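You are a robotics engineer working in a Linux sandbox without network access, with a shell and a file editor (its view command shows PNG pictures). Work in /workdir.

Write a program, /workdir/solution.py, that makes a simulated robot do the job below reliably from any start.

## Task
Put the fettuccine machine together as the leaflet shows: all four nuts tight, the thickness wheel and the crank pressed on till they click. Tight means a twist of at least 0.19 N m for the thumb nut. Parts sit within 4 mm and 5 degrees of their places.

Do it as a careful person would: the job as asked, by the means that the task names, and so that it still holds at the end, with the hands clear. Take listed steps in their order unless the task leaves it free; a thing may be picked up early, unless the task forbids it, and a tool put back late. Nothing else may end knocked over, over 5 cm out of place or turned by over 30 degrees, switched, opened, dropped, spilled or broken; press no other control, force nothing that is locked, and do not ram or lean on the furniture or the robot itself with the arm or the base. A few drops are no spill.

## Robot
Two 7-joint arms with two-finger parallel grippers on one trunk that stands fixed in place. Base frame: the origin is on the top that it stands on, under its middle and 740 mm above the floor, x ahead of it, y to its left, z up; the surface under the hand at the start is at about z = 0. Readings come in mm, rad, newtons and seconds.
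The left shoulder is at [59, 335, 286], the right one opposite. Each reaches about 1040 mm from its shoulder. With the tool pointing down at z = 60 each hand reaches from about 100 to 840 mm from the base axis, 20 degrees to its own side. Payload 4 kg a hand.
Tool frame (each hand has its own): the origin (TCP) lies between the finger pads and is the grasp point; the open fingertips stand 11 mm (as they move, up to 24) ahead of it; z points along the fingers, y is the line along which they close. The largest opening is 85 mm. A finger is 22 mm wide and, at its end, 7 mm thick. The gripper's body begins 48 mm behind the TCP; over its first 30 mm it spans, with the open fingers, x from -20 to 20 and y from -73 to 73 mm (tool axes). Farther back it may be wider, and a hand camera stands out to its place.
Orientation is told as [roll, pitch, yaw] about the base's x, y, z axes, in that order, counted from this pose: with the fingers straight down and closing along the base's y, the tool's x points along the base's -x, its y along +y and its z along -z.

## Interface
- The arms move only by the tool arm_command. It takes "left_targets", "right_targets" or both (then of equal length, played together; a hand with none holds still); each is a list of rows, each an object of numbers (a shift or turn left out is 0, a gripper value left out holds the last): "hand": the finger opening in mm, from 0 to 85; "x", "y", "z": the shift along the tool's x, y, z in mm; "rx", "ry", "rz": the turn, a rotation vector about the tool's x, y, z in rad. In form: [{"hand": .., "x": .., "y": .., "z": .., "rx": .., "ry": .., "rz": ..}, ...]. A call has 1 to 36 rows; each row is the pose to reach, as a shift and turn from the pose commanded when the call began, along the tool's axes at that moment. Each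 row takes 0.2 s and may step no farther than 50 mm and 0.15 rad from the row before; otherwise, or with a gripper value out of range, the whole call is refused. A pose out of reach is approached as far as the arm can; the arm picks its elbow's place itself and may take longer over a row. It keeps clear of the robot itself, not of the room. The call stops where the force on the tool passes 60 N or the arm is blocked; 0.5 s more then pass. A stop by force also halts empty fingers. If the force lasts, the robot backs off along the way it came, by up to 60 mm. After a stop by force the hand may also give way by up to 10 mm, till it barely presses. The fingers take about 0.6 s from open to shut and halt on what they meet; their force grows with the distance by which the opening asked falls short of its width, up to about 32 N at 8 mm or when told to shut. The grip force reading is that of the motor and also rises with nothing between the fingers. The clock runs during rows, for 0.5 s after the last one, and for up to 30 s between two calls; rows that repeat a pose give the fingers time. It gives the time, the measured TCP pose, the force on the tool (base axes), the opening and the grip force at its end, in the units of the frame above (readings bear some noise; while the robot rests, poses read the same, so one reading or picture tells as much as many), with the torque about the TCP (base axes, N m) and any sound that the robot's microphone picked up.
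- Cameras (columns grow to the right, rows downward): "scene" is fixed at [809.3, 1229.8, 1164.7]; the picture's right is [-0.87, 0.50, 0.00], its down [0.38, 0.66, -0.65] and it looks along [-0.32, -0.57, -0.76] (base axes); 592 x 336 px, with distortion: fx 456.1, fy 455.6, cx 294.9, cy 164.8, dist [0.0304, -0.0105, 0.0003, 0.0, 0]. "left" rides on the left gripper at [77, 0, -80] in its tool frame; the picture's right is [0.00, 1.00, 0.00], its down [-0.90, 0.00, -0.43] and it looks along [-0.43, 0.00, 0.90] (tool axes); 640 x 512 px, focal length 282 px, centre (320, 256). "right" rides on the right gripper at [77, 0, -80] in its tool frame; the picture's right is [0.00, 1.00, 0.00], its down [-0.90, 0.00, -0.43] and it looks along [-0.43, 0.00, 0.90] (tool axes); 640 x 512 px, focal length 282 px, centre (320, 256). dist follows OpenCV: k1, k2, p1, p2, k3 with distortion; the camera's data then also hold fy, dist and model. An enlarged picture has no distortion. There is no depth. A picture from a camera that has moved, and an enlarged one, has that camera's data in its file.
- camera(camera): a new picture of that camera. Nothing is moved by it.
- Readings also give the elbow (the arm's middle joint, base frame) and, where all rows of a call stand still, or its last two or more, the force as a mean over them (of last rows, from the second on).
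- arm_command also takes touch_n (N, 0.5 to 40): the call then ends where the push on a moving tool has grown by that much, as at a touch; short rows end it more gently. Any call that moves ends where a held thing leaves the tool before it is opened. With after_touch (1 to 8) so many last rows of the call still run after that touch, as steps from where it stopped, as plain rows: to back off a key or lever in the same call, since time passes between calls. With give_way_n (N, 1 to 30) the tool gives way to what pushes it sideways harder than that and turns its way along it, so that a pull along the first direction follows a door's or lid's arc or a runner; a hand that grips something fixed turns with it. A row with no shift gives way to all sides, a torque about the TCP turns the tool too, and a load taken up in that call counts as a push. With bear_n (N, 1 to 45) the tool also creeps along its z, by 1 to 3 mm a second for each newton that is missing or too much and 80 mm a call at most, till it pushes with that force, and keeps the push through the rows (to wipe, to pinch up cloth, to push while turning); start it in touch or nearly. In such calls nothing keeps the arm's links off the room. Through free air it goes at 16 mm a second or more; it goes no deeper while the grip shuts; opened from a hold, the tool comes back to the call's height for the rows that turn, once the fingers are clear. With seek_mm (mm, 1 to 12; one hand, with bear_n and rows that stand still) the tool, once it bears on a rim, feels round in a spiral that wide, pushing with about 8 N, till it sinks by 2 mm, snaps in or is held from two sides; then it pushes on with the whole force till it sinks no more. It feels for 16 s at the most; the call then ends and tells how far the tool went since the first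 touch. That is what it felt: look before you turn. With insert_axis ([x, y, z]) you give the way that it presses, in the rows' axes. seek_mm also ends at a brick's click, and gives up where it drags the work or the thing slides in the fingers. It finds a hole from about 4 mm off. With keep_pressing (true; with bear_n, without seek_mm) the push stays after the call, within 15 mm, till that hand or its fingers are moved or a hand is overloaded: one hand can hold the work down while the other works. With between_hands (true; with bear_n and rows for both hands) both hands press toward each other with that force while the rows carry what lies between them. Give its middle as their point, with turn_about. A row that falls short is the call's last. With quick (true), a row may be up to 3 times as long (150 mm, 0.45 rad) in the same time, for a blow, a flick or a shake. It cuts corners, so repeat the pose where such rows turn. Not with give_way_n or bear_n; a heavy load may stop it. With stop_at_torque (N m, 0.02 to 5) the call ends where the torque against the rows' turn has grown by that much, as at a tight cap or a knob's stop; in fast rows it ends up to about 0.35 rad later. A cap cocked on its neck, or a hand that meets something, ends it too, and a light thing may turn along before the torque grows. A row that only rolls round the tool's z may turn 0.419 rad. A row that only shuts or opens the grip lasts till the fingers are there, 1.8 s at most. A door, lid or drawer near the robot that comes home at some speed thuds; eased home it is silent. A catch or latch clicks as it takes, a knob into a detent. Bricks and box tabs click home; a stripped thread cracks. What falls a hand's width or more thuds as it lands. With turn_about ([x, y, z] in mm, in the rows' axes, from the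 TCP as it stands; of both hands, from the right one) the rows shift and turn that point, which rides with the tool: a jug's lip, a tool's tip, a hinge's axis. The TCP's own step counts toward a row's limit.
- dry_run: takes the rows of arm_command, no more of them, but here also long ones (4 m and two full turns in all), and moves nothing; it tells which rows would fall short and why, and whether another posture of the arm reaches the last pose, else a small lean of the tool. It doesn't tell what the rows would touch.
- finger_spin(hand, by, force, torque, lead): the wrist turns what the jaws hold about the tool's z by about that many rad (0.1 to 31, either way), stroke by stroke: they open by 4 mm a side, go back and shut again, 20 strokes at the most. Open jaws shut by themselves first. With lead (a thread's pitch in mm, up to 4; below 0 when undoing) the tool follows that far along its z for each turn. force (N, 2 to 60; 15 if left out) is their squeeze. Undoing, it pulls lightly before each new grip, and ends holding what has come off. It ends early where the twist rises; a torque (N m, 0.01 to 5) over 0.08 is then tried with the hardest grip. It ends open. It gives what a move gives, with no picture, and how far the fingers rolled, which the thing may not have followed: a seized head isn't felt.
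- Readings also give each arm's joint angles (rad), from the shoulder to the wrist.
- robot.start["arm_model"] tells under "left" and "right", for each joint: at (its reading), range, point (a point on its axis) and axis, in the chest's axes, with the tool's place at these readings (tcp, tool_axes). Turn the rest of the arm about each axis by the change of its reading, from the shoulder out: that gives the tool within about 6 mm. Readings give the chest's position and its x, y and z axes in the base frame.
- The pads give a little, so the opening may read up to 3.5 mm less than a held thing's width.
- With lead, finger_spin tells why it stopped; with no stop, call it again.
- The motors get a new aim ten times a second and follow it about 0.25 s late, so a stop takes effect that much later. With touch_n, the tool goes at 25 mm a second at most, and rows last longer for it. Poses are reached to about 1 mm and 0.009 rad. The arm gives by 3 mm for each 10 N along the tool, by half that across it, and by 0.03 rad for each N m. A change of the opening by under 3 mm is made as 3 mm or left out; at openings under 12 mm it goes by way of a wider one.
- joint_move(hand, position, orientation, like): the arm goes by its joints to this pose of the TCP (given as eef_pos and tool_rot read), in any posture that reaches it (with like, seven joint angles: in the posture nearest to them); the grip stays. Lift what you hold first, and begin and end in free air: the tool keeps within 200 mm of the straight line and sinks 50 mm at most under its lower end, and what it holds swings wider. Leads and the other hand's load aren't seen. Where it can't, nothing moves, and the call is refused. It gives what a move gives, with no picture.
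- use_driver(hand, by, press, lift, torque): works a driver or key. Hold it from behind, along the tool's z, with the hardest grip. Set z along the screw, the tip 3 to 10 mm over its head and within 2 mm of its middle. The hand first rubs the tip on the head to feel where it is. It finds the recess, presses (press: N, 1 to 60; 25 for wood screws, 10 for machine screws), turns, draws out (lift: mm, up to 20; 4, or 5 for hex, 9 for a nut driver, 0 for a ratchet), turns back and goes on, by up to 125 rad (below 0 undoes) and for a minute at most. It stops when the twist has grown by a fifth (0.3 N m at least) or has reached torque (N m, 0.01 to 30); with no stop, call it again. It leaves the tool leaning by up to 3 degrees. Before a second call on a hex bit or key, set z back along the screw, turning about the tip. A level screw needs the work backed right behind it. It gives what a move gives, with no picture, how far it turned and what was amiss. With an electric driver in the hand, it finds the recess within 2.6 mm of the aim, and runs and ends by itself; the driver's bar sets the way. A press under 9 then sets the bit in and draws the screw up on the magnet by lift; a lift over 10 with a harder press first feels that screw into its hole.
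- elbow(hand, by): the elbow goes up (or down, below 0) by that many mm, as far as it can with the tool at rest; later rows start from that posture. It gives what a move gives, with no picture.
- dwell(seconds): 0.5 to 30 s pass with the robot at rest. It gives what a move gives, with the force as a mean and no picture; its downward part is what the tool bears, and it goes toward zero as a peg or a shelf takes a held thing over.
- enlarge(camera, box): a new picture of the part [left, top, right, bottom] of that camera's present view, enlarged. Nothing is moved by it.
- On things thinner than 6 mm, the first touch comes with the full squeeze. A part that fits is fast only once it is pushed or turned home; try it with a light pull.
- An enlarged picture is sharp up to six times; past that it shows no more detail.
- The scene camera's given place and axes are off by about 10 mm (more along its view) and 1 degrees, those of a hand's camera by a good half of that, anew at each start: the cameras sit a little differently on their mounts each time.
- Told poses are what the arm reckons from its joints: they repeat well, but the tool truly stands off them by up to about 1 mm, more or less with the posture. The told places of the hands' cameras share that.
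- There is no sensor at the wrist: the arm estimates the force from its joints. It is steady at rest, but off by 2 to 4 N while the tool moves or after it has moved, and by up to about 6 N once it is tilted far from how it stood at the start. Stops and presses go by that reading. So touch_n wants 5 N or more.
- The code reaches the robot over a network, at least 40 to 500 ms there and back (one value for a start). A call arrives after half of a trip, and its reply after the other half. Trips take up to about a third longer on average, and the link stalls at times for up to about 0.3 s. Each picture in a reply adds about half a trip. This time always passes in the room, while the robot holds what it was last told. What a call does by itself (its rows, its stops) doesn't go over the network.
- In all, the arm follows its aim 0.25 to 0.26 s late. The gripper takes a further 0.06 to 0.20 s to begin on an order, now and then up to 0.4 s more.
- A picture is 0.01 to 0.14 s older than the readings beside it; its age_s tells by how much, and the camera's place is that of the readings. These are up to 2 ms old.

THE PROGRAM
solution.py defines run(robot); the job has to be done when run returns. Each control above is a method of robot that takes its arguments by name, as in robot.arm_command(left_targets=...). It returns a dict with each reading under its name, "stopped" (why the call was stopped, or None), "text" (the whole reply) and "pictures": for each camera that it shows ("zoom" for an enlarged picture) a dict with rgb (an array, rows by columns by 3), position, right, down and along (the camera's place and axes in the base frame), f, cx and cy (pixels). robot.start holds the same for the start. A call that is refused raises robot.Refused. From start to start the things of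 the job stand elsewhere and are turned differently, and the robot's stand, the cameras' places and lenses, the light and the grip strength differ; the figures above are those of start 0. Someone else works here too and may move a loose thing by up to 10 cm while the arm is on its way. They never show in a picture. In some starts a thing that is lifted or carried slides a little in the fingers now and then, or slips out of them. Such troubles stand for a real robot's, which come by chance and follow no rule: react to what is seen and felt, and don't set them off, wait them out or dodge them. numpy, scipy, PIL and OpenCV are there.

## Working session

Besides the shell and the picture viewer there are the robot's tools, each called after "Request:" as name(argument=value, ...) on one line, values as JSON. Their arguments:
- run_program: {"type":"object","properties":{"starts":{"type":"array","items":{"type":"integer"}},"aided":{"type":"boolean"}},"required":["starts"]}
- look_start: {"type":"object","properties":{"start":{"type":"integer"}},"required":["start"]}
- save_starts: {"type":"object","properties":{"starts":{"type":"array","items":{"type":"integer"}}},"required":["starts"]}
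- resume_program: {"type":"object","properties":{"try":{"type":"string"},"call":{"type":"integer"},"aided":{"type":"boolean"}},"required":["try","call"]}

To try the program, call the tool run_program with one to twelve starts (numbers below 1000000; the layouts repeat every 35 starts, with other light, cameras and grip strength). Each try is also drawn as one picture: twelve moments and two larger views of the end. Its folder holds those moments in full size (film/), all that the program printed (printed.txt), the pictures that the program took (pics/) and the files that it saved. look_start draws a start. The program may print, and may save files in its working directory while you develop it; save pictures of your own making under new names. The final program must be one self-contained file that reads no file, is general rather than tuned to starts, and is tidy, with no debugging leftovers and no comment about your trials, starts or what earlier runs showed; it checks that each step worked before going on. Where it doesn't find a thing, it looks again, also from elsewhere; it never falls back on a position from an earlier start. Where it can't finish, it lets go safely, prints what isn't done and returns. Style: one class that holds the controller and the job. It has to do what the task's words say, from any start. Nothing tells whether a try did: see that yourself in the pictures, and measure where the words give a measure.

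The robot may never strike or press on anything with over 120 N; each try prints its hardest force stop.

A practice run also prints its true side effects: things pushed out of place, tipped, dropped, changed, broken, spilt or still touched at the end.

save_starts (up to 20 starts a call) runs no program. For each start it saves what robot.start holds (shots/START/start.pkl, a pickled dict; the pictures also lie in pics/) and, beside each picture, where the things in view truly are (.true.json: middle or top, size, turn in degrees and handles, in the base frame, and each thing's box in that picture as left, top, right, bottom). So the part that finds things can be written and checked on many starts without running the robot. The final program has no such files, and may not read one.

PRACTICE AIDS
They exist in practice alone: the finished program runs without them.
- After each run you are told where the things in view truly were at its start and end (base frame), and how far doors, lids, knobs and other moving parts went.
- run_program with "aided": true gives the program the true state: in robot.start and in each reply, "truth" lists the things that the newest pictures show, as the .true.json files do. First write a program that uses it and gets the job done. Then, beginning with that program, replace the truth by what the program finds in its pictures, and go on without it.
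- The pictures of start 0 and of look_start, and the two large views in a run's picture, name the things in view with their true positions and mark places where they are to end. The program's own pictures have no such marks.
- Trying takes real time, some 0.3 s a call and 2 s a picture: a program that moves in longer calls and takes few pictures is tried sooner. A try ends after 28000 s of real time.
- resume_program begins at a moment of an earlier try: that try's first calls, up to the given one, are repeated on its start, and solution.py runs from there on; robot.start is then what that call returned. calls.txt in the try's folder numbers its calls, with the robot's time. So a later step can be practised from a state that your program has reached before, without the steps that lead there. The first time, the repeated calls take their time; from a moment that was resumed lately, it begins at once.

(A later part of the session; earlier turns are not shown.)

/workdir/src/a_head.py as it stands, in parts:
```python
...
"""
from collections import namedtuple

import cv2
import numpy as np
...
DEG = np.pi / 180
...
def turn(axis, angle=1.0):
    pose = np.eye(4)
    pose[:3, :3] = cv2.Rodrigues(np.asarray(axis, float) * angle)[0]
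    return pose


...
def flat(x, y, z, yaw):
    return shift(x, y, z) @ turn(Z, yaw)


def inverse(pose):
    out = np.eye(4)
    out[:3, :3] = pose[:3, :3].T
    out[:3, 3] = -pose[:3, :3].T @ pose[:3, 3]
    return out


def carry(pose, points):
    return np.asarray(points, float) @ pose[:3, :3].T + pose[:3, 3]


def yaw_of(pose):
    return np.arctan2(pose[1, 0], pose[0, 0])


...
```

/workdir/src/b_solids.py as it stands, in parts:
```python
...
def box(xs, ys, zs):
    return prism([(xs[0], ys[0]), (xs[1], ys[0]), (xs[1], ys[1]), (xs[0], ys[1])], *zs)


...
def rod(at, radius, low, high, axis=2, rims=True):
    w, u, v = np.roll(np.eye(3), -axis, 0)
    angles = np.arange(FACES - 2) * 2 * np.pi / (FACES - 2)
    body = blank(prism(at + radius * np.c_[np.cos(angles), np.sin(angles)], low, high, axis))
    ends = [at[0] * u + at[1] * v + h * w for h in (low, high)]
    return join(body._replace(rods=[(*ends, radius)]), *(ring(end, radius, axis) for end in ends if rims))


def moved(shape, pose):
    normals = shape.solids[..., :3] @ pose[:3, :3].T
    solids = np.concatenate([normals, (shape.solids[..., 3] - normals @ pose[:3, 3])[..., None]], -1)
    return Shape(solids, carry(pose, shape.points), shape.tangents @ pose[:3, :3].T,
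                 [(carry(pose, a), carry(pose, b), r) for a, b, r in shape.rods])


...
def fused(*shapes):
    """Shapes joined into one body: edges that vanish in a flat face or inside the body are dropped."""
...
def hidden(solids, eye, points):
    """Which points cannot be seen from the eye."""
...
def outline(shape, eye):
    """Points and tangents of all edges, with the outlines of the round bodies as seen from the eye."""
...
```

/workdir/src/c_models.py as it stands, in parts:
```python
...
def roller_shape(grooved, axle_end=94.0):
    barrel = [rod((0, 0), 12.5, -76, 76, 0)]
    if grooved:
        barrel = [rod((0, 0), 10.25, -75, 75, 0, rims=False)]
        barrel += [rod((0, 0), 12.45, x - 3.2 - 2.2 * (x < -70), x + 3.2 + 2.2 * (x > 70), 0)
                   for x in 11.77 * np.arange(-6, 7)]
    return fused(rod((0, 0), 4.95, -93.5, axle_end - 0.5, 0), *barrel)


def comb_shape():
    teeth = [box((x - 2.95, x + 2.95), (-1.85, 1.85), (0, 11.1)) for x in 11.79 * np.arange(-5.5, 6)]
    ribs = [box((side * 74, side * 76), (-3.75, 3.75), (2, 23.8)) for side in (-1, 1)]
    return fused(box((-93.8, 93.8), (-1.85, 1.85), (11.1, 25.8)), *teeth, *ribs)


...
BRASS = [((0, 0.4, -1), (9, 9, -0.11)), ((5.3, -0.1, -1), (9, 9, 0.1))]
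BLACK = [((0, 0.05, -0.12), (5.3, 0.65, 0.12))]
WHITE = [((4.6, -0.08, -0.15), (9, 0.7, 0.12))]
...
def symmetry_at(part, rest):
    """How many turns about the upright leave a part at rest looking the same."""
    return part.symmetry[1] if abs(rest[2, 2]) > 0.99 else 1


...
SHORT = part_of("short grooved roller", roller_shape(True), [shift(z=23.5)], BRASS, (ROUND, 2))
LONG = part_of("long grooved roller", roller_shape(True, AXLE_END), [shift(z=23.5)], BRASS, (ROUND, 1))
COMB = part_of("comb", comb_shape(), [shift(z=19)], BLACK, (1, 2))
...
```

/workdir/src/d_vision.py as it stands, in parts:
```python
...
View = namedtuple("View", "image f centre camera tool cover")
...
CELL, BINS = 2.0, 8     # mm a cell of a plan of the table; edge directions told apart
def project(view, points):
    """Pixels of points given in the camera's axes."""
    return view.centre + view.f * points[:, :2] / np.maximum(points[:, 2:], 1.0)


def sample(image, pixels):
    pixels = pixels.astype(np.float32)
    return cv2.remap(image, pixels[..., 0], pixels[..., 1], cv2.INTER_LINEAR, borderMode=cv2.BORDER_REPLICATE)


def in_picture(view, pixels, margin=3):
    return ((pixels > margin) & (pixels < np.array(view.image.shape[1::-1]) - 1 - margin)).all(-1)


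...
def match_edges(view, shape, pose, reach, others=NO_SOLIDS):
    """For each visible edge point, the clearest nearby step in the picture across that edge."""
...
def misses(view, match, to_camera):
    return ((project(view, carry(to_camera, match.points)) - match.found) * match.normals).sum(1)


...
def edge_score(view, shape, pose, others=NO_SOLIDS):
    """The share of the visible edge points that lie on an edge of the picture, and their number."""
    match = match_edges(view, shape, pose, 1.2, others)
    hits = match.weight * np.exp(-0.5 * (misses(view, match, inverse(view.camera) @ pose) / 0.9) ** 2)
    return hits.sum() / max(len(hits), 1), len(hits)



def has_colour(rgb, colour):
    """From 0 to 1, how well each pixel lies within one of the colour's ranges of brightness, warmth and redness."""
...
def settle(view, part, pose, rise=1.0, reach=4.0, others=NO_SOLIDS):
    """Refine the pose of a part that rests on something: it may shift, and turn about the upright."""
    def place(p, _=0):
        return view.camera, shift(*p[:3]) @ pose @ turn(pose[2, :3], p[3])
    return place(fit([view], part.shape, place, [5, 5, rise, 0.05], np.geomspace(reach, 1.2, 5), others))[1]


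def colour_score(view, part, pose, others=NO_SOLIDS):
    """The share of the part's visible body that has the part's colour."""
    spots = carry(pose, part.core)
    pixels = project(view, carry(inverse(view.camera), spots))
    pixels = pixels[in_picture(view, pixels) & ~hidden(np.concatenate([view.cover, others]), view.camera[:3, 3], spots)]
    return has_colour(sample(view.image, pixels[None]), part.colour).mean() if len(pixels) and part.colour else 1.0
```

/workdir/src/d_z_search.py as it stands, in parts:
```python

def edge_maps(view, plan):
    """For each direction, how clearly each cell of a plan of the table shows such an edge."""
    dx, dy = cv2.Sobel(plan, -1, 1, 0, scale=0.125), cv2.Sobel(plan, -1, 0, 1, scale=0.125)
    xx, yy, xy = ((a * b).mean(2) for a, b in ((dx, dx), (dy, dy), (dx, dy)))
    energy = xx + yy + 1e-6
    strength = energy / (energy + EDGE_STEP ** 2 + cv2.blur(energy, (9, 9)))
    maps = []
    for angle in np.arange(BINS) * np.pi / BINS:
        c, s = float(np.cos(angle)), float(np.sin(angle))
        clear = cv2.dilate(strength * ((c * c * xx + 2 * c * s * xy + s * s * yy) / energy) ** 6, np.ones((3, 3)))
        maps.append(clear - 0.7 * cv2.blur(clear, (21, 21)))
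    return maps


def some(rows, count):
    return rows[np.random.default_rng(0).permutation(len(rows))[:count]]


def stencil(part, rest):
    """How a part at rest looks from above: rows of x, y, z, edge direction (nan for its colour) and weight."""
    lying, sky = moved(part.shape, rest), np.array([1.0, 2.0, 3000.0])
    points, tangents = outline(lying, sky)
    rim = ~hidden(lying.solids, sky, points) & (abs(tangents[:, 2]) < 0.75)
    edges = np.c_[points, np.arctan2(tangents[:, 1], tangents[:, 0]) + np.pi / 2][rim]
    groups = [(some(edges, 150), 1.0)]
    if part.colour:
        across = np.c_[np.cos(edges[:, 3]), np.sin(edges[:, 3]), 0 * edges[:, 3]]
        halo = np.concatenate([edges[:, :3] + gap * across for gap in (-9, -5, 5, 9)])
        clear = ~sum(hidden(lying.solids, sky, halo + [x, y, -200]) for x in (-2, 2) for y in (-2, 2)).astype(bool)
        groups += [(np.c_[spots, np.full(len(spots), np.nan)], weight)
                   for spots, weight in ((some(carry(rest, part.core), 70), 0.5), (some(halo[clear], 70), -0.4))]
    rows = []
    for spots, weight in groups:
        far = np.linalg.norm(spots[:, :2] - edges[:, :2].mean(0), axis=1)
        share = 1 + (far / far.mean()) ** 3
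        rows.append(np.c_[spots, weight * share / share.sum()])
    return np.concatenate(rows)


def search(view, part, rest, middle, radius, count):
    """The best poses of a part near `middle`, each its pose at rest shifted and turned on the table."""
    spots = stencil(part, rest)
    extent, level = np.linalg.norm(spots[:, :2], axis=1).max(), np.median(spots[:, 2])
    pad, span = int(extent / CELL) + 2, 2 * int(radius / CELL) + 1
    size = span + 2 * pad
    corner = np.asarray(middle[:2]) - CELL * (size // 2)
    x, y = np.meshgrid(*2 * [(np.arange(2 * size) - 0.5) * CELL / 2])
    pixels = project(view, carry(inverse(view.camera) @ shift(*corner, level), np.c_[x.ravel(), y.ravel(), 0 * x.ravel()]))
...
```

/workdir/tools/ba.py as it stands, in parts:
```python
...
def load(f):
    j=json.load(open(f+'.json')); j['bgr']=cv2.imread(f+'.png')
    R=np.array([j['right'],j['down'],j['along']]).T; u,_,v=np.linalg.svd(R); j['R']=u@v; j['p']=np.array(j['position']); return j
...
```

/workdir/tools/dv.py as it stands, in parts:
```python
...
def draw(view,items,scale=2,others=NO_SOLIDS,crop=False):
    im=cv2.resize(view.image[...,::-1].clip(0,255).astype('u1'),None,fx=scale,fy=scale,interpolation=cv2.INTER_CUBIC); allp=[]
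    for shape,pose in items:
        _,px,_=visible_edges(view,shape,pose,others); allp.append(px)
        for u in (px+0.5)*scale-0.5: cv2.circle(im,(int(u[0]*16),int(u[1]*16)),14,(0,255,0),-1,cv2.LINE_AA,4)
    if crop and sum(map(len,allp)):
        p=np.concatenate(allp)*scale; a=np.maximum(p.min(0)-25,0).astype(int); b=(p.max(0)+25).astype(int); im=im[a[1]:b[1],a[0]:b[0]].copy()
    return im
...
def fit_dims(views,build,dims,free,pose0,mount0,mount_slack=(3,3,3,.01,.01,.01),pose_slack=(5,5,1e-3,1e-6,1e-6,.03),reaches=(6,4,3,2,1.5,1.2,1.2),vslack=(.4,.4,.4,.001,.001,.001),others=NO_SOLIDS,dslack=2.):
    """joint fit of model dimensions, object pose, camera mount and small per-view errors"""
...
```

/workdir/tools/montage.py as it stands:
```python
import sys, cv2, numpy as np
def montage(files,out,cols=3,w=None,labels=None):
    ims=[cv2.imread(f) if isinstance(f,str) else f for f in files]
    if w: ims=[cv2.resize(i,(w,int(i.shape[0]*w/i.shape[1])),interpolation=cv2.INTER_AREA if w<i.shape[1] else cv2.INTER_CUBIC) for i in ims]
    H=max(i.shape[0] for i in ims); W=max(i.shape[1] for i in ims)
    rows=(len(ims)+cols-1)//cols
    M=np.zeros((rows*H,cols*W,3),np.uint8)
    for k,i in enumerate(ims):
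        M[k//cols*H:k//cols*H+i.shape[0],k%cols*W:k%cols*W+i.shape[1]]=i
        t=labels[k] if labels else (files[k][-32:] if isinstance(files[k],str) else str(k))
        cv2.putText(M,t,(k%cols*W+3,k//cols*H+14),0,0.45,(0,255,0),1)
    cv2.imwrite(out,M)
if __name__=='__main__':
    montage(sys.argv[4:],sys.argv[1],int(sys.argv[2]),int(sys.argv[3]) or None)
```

View /workdir/tmp/m.png

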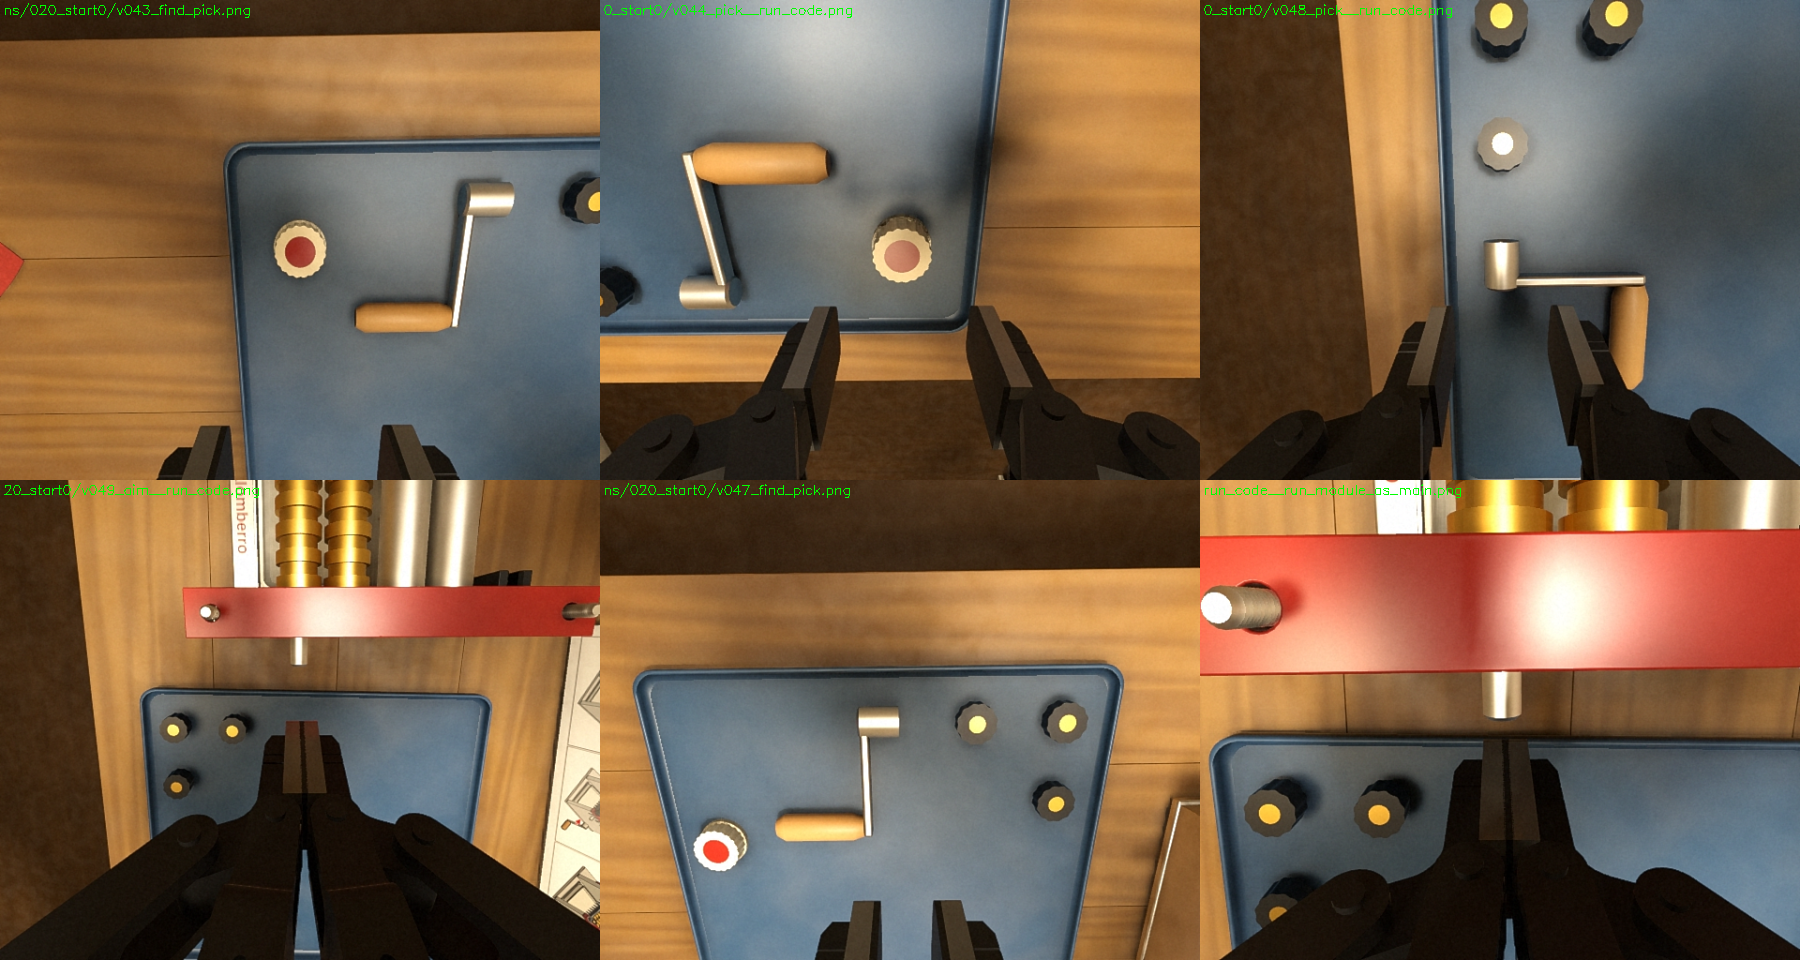

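```bash
cd /workdir
cat >> tools/dv.py <<'E'
import pickle
def loadp(f):
    f=glob.glob(f+'*.pkl')[0]; d=pickle.load(open(f,'rb')); v=View(*d['view'])
    return v._replace(image=cv2.GaussianBlur(cv2.imread(f[:-4]+'.png')[...,::-1].astype('f4'),(0,0),0.8)),d
def plan(v,x0,x1,y0,y1,z,s=3):
    X_,Y_=np.meshgrid(np.arange(x0,x1,1/s),np.arange(y0,y1,1/s))
    px=project(v,carry(inverse(v.camera),np.c_[X_.ravel(),Y_.ravel(),np.full(X_.size,z)])).reshape(*X_.shape,2)
    return sample(v.image,px)[...,::-1].clip(0,255).astype('u1').copy()
E
cat > tmp/t.py <<'E'
exec(open('/workdir/tools/dv.py').read())
rows=[]
for n in ('v043','v047','v048','v044'):
    v,d=loadp('runs/020_start0/'+n); print(n,v.camera[:3,3])
    for z in (4,14):
        p=plan(v,485,530,690,715,z,2).astype(float).mean((0,2)); g=np.gradient(p)
        pk=[(485+i/2,round(g[i])) for i in range(1,len(g)-1) if abs(g[i])>2.5 and abs(g[i])>=abs(g[i-1]) and abs(g[i])>abs(g[i+1])]
        print('  z',z,pk)
E
python3 tmp/t.py
```

```text
v043 [505.604 768.443 288.732]
  z 4 [(508.5, -25), (511.0, -4), (513.0, 28), (514.5, -22), (517.0, 9)]
  z 14 [(508.5, -24), (510.5, -4), (512.5, 31), (514.0, -26), (516.5, 9)]
v047 [530.211 649.584 300.217]
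  z 4 [(508.5, -11), (512.5, 22), (514.0, -15), (515.5, 5)]
  z 14 [(509.5, -12), (513.0, 21), (514.5, -15), (516.0, 6)]
v048 [484.859 629.23  188.318]
  z 4 [(508.0, -6), (516.5, 4), (520.0, 4), (528.5, -3)]
  z 14 [(507.0, -5), (515.5, 4), (518.0, 4), (520.0, 4), (526.0, -3), (528.0, -4)]
v044 [386.954 765.169 174.839]
  z 4 [(508.5, 12), (510.5, -15), (518.5, 4)]
  z 14 [(501.0, 12), (503.0, -18), (511.0, 8)]
```

```bash
cd /workdir; python3 - <<'E'
s=open('src/d_z_search.py').read()
a=s.index('def stencil'); b=s.index('def search')
s=s[:a]+'''def stencil(part, rest, eye):
    """How a part at rest looks from the eye: rows of x, y, z, edge direction (nan for its colour) and weight."""
    lying = moved(part.shape, rest)
    points, tangents = outline(lying, eye)
    along = tangents[:, :2] - (points - eye)[:, :2] * tangents[:, 2:] / (points - eye)[:, 2:]
    seen = ~hidden(lying.solids, eye, points) & (np.linalg.norm(along, axis=1) > 0.35)
    edges = some(np.c_[points, np.arctan2(along[:, 1], along[:, 0]) + np.pi / 2][seen], 150)
    groups = [(edges, 1.0)]
    if part.colour:
        across = np.c_[np.cos(edges[:, 3]), np.sin(edges[:, 3]), 0 * edges[:, 3]]
        halo = np.concatenate([edges[:, :3] + gap * across for gap in (-9, -5, 5, 9)])
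        for x, y in ((-2, -2), (-2, 2), (2, -2), (2, 2)):
            halo = halo[~hidden(lying.solids, eye, 2 * (halo + [x, y, 0]) - eye)]
        groups += [(np.c_[spots, np.full(len(spots), np.nan)], weight)
                   for spots, weight in ((some(carry(rest, part.core), 70), 0.5), (some(halo, 70), -0.4))]
    rows = []
    for spots, weight in groups:
        far = np.linalg.norm(spots[:, :2] - edges[:, :2].mean(0), axis=1)
        share = 1 + (far / far.mean()) ** 3
        rows.append(np.c_[spots, weight * share / share.sum()])
    return np.concatenate(rows)


def search(view, part, rest, middle, radius, count):
    """The best poses of a part near `middle`, each its pose at rest shifted and turned on the table."""
    body = carry(rest, part.shape.points)
    extent, level = np.linalg.norm(body[:, :2], axis=1).max() + 12, np.percentile(body[:, 2], 70)
    pad, span = int(extent / CELL) + 2, 2 * int(radius / CELL) + 1
    size = span + 2 * pad
    corner = np.asarray(middle[:2]) - CELL * (size // 2)
    x, y = np.meshgrid(*2 * [(np.arange(2 * size) - 0.5) * CELL / 2])
    table = np.c_[x.ravel(), y.ravel(), np.zeros(x.size)] + [*corner, level]
    pixels = project(view, carry(inverse(view.camera), table)).reshape(*x.shape, 2)
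    plan = sample(view.image, pixels)
    maps = [cv2.resize(m * in_picture(view, pixels), (size, size), interpolation=cv2.INTER_AREA)
            for m in edge_maps(plan) + [has_colour(plan, part.colour)]]
    nadir = (view.camera[:2, 3] - corner) / CELL

    @cache
    def layer(storey, kind):
        scale = 1 - 4 * storey / (view.camera[2, 3] - level)
        return cv2.warpAffine(maps[kind], np.c_[scale * np.eye(2), (1 - scale) * nadir], (size, size))

    @cache
    def spots_at(sector):
        return stencil(part, rest, carry(inverse(flat(*middle[:2], 0, sector / 3)), view.camera[:3, 3]))

    period = 2 * np.pi / symmetry_at(part, rest)
    best, best_yaw = np.full((span, span), -np.inf, np.float32), np.zeros((span, span))
    for yaw in np.linspace(0, period, max(1, int(period * extent / (1.4 * CELL))), endpoint=False):
        spots = spots_at(round(3 * yaw))
        cells = np.round(carry(turn(Z, yaw), spots[:, :3])[:, :2] / CELL).astype(int) + pad
        kinds = np.nan_to_num(np.round((spots[:, 3] + yaw) * BINS / np.pi) % BINS, nan=BINS).astype(int)
        storeys = np.round((spots[:, 2] - level) / 4).astype(int)
        total = np.zeros((span, span), np.float32)
        for (u, v), storey, kind, weight in zip(cells, storeys, kinds, spots[:, 4]):
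            total = cv2.scaleAdd(layer(storey, kind)[v:v + span, u:u + span], weight, total)
        best_yaw[total > best] = yaw
        best = np.maximum(best, total)
    rows, columns = np.nonzero(best == cv2.dilate(best, np.ones((9, 9))))
    order = np.argsort(-best[rows, columns])[:count]
    return [(best[v, u], flat(*(corner + CELL * (np.array([u, v]) + pad)), 0, best_yaw[v, u]) @ rest)
            for v, u in zip(rows[order], columns[order])]
'''
s=s.replace('def edge_maps(view, plan)','def edge_maps(plan)')
open('src/d_z_search.py','w').write(s)
s=open('src/a_head.py').read().replace('from collections import namedtuple\n','from collections import namedtuple\nfrom functools import cache\n')
open('src/a_head.py','w').write(s)
E
cat > tmp/t.py <<'E'
exec(open('/workdir/tools/dv.py').read())
import time
ims=[]
for n,part,mid in (('v031',COMB,(332,24)),('v026',LONG,(332,24)),('v022',SHORT,(430,24)),('v014',COMB,(332,24))):
    v,d=loadp('runs/015_start0/'+n); t=time.time()
    c=search(v,part,part.rests[0],mid,110,4); print(n,part.name,'%.1fs'%(time.time()-t))
    for i,(s,p) in enumerate(c):
        p=settle(v,part,p); print('   %.2f'%s,p[:3,3].round(1),round(yaw_of(p)/DEG,1),'edges %.2f %d'%edge_score(v,part.shape,p),'col %.2f'%colour_score(v,part,p))
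        if i==0 and n!='v014':
            im=cv2.resize(v.image[...,::-1].clip(0,255).astype('u1'),None,fx=4,fy=4,interpolation=cv2.INTER_CUBIC)
            m=match_edges(v,part.shape,p,1.2); h=m.weight*np.exp(-0.5*(misses(v,m,inverse(v.camera)@p)/0.9)**2)
            px=project(v,carry(inverse(v.camera)@p,m.points))*4+1.5
            for u,k in zip(px,h): cv2.circle(im,(int(u[0]),int(u[1])),1,(0,255,0) if k>0.4 else (255,0,255),-1)
            a=np.maximum(px.min(0)-25,0).astype(int); b=(px.max(0)+25).astype(int); im=im[a[1]:b[1],a[0]:b[0]]
            ims.append(cv2.resize(im,None,fx=1400/im.shape[1],fy=1400/im.shape[1]))
cv2.imwrite('tmp/m.png',np.concatenate(ims))
E
python3 tmp/t.py
```

```text
v031 comb 1.0s
   0.41 [349.1  97.3  19. ] 178.0 edges 0.25 381 col 0.64
   0.40 [291.6  30.6  18.7] 88.1 edges 0.42 439 col 0.44
   0.40 [297.6 100.6  19. ] -0.4 edges 0.24 419 col 0.50
   0.40 [311.   98.3  19. ] -1.7 edges 0.25 419 col 0.44
v026 long grooved roller 2.1s
   0.58 [379.8  27.6  23.4] 86.9 edges 0.29 831 col 0.88
   0.40 [382.1  64.2  23.5] -92.1 edges 0.21 865 col 0.80
   0.37 [377.5 -10.3  23.4] 88.2 edges 0.20 862 col 0.76
   0.36 [382.8  79.9  23.4] 85.3 edges 0.21 867 col 0.66
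v022 short grooved roller 1.0s
   0.62 [473.8  24.6  23.5] 86.8 edges 0.26 813 col 0.94
   0.56 [378.4  27.9  23.1] 87.9 edges 0.32 821 col 0.96
   0.49 [472.1  10.3  23.4] 87.9 edges 0.24 827 col 0.89
   0.47 [376.8  12.4  23.4] 86.6 edges 0.20 835 col 0.85
v014 comb 1.0s
   0.43 [291.4  30.7  18.8] 88.0 edges 0.51 235 col 0.54
   0.36 [369.9  96.8  19. ] 175.9 edges 0.20 339 col 0.73
   0.36 [341.8  28.2  19. ] 84.3 edges 0.18 429 col 0.77
   0.36 [281.4  31.2  18.9] 80.2 edges 0.29 165 col 0.59
```

View /workdir/tmp/m.png

```text
read_image /workdir/tmp/m.png failed: ret.returncode=1, ret.stderr=b'convert: the picture is 1400x6868 pixels; each side may be at most 4096\n'
```

```bash
cd /workdir; sed -i 's|ims.append(cv2.resize(im,None,fx=1400/im.shape\[1\],fy=1400/im.shape\[1\]))|im=np.rot90(im) if im.shape[0]>im.shape[1] else im; ims.append(cv2.resize(im,None,fx=1500/im.shape[1],fy=1500/im.shape[1]))|' tmp/t.py; sed -i 's|for i,(s,p) in enumerate(c):|for i,(s,p) in enumerate(c[1:2] if n=="v031" else c[:1]):|' tmp/t.py; python3 tmp/t.py >/dev/null; python3 -c "
import cv2;print(cv2.imread('tmp/m.png').shape)"
```

```text
(818, 1500, 3)
```

View /workdir/tmp/m.png

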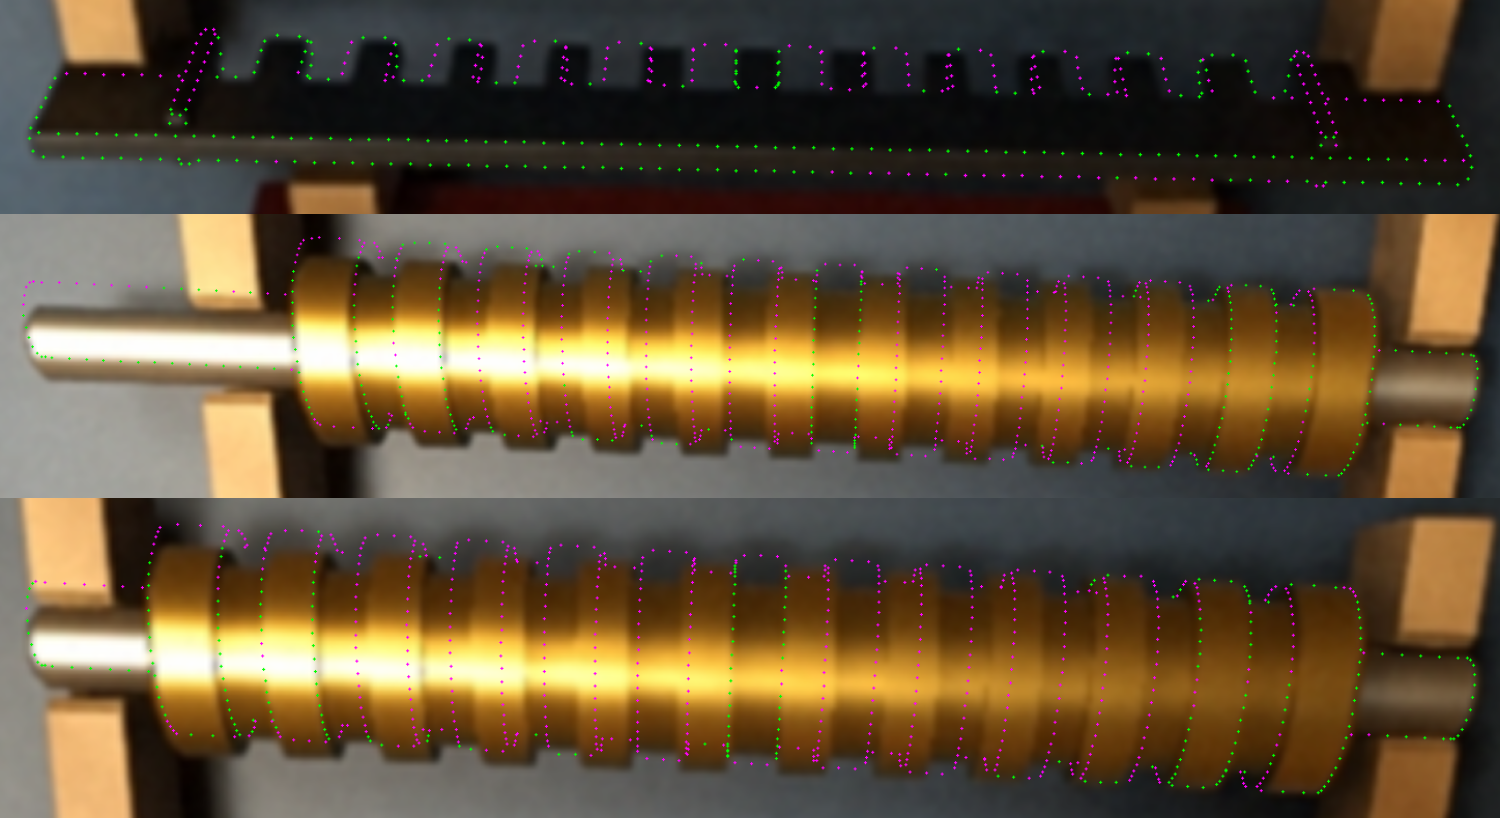

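```bash
cd /workdir; cat > tmp/t.py <<'E'
exec(open('/workdir/tools/dv.py').read())
L=lambda *n:[loadp('runs/015_start0/'+k)[0] for k in n]
def roller(d):
    b=[rod((0,0),d['core'],-75,75,0,rims=False)]
    b+=[rod((0,0),d['r'],max(x-d['h'],-d['end']) if x>-65 else -d['end'],x+d['h'] if x<65 else d['end'],0) for x in d['p']*np.arange(-5.5,6)]
    return fused(rod((0,0),d['ax'],-d['e0'],d['e1'],0),*b)
D=dict(core=10.25,r=12.45,h=3.2,p=13.,end=76,ax=4.95,e0=93.5,e1=116.5)
z=np.zeros(6); ms=(.3,.3,.3,.001,.001,.001)
d,p,_,vs=fit_dims(L('v022','v026','v027','v028','v015'),roller,D,list(D),flat(378.4,27.9,23.5,88*DEG),z,ms,(1,1,.5,1e-4,1e-3,.01),reaches=(3,2,1.5,1.2,1.2),dslack=.6)
print([edge_score(v,roller(d),p) for v in vs])
def comb(d):
    teeth=[box((x-d['h'],x+d['h']),(-d['t'],d['t']),(d['z0'],d['z1'])) for x in d['p']*np.arange(-5,6)]
    ribs=[box((s*d['ra'],s*d['rb']),(-d['rt'],d['rt']),(d['rz'],d['rtop'])) for s in(-1,1)]
    return fused(box((-d['L'],d['L']),(-d['t'],d['t']),(d['z1'],d['top'])),*teeth,*ribs)
C=dict(h=2.9,t=1.85,z0=0.,z1=11.1,p=13.,ra=74.,rb=76.,rt=3.75,rz=8.,rtop=23.8,L=93.8,top=25.8)
d2,p2,_,vs2=fit_dims(L('v031','v014','v018','v026','v019'),comb,C,[k for k in C],flat(291.5,30.6,19,88*DEG),z,ms,(1,1,.01,1e-2,1e-3,.01),reaches=(3,2,1.5,1.2,1.2),dslack=1)
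print([edge_score(v,comb(d2),p2) for v in vs2])
ims=[draw(vs[3],[(roller(d),p)],3,crop=True),draw(vs2[0],[(comb(d2),p2)],4,crop=True)]
ims=[np.rot90(i) if i.shape[0]>i.shape[1] else i for i in ims]
cv2.imwrite('tmp/m.png',np.concatenate([cv2.resize(i,None,fx=1500/i.shape[1],fy=1500/i.shape[1]) for i in ims]))
E
python3 tmp/t.py; ls runs/008_start0/*.png | head -40 | xargs -n1 basename | tr '\n' ' '; grep -n comb tools/fit_parts.py | cut -c1-250
```

```text
median miss 0.18 n 3606
core=10.30(0.09), r=12.46(0.06), h=3.27(0.03), p=13.04(0.03), end=75.95(0.19), ax=4.90(0.13), e0=93.38(0.31), e1=116.26(0.35)
pose [378.479  28.064  23.631] [-0.004  0.005 87.915] mount [-0.096  0.058  0.081  0.001 -0.01  -0.009] sd [0.236 0.241 0.277 0.048 0.049 0.056]
view errs rms [0.113 0.08  0.136 0.007 0.008 0.006]
[(np.float64(0.6717271440245961), 781), (np.float64(0.7230217272009084), 787), (np.float64(0.6584602271097212), 781), (np.float64(0.6899856760199068), 779), (np.float64(0.5833351402366714), 480)]
median miss 0.17 n 1374
h=2.78(0.09), t=1.89(0.07), z0=0.35(0.60), z1=11.26(0.54), p=12.99(0.04), ra=74.00(0.50), rb=76.02(0.53), rt=3.69(0.39), rz=7.99(0.98), rtop=23.57(0.73), L=93.77(0.31), top=25.45(0.52)
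pose [291.489  30.956  19.   ] [-0.021 -0.019 88.063] mount [-0.078  0.019  0.008  0.004 -0.01  -0.005] sd [0.253 0.254 0.291 0.05  0.05  0.056]
view errs rms [0.077 0.067 0.016 0.005 0.008 0.003]
[(np.float64(0.6281074013178248), 418), (np.float64(0.6657854723016093), 217), (np.float64(0.770298598194723), 242), (np.float64(0.7180636708656213), 361), (np.float64(0.5948180265327458), 138)]
b0.png b1.png c0.png c1.png c2.png d0.png d1.png film.png n0.png r0.png r1.png r2.png r3.png r4.png r5.png r6.png r7.png r8.png w0.png 17:def comb(d):
37:  if w=='comb':
39:    for _ in range(2): d,p,m,W=fit_dims(R,comb,d,list(d),flat(290,31,19,88*DEG),m0,ms,(3,3,1e-3,.02,.02,.03))
40:    show(comb(d),p,W,[0,1,5,6],1.8,2)
```

View /workdir/tmp/m.png

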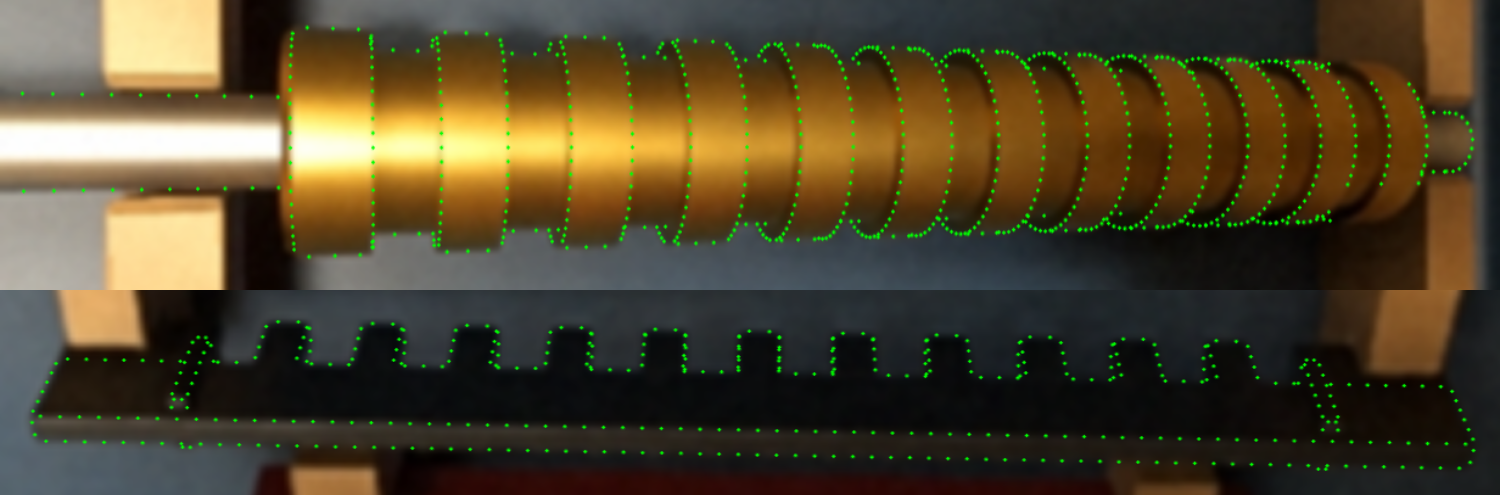

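```bash
cd /workdir; python3 - <<'E'
s=open('src/c_models.py').read()
s=s.replace('''        barrel += [rod((0, 0), 12.45, x - 3.2 - 2.2 * (x < -70), x + 3.2 + 2.2 * (x > 70), 0)
                   for x in 11.77 * np.arange(-6, 7)]''','''        barrel += [rod((0, 0), 12.45, x - 3.25 - 1.25 * (x < -70), x + 3.25 + 1.25 * (x > 70), 0)
                   for x in 13 * np.arange(-5.5, 6)]''')
s=s.replace("teeth = [box((x - 2.95, x + 2.95), (-1.85, 1.85), (0, 11.1)) for x in 11.79 * np.arange(-5.5, 6)]","teeth = [box((x - 2.8, x + 2.8), (-1.85, 1.85), (0.3, 11.1)) for x in 13 * np.arange(-5, 6)]")
s=s.replace("(-3.75, 3.75), (2, 23.8))","(-3.75, 3.75), (8, 23.7))").replace("(11.1, 25.8)), *teeth","(11.1, 25.5)), *teeth")
s=s.replace("BLACK = [((0, 0.05, -0.12), (5.3, 0.65, 0.12))]","BLACK = [((0, 0.05, -0.12), (5.3, 0.65, 0.12)), ((0, -0.3, -0.2), (3.3, 0.9, 0.2))]")
open('src/c_models.py','w').write(s)
E
python3 tools/montage.py tmp/m.png 3 600 runs/009_start13/r[012].png runs/009_start32/r[012].png
```

```text
(no output)
```

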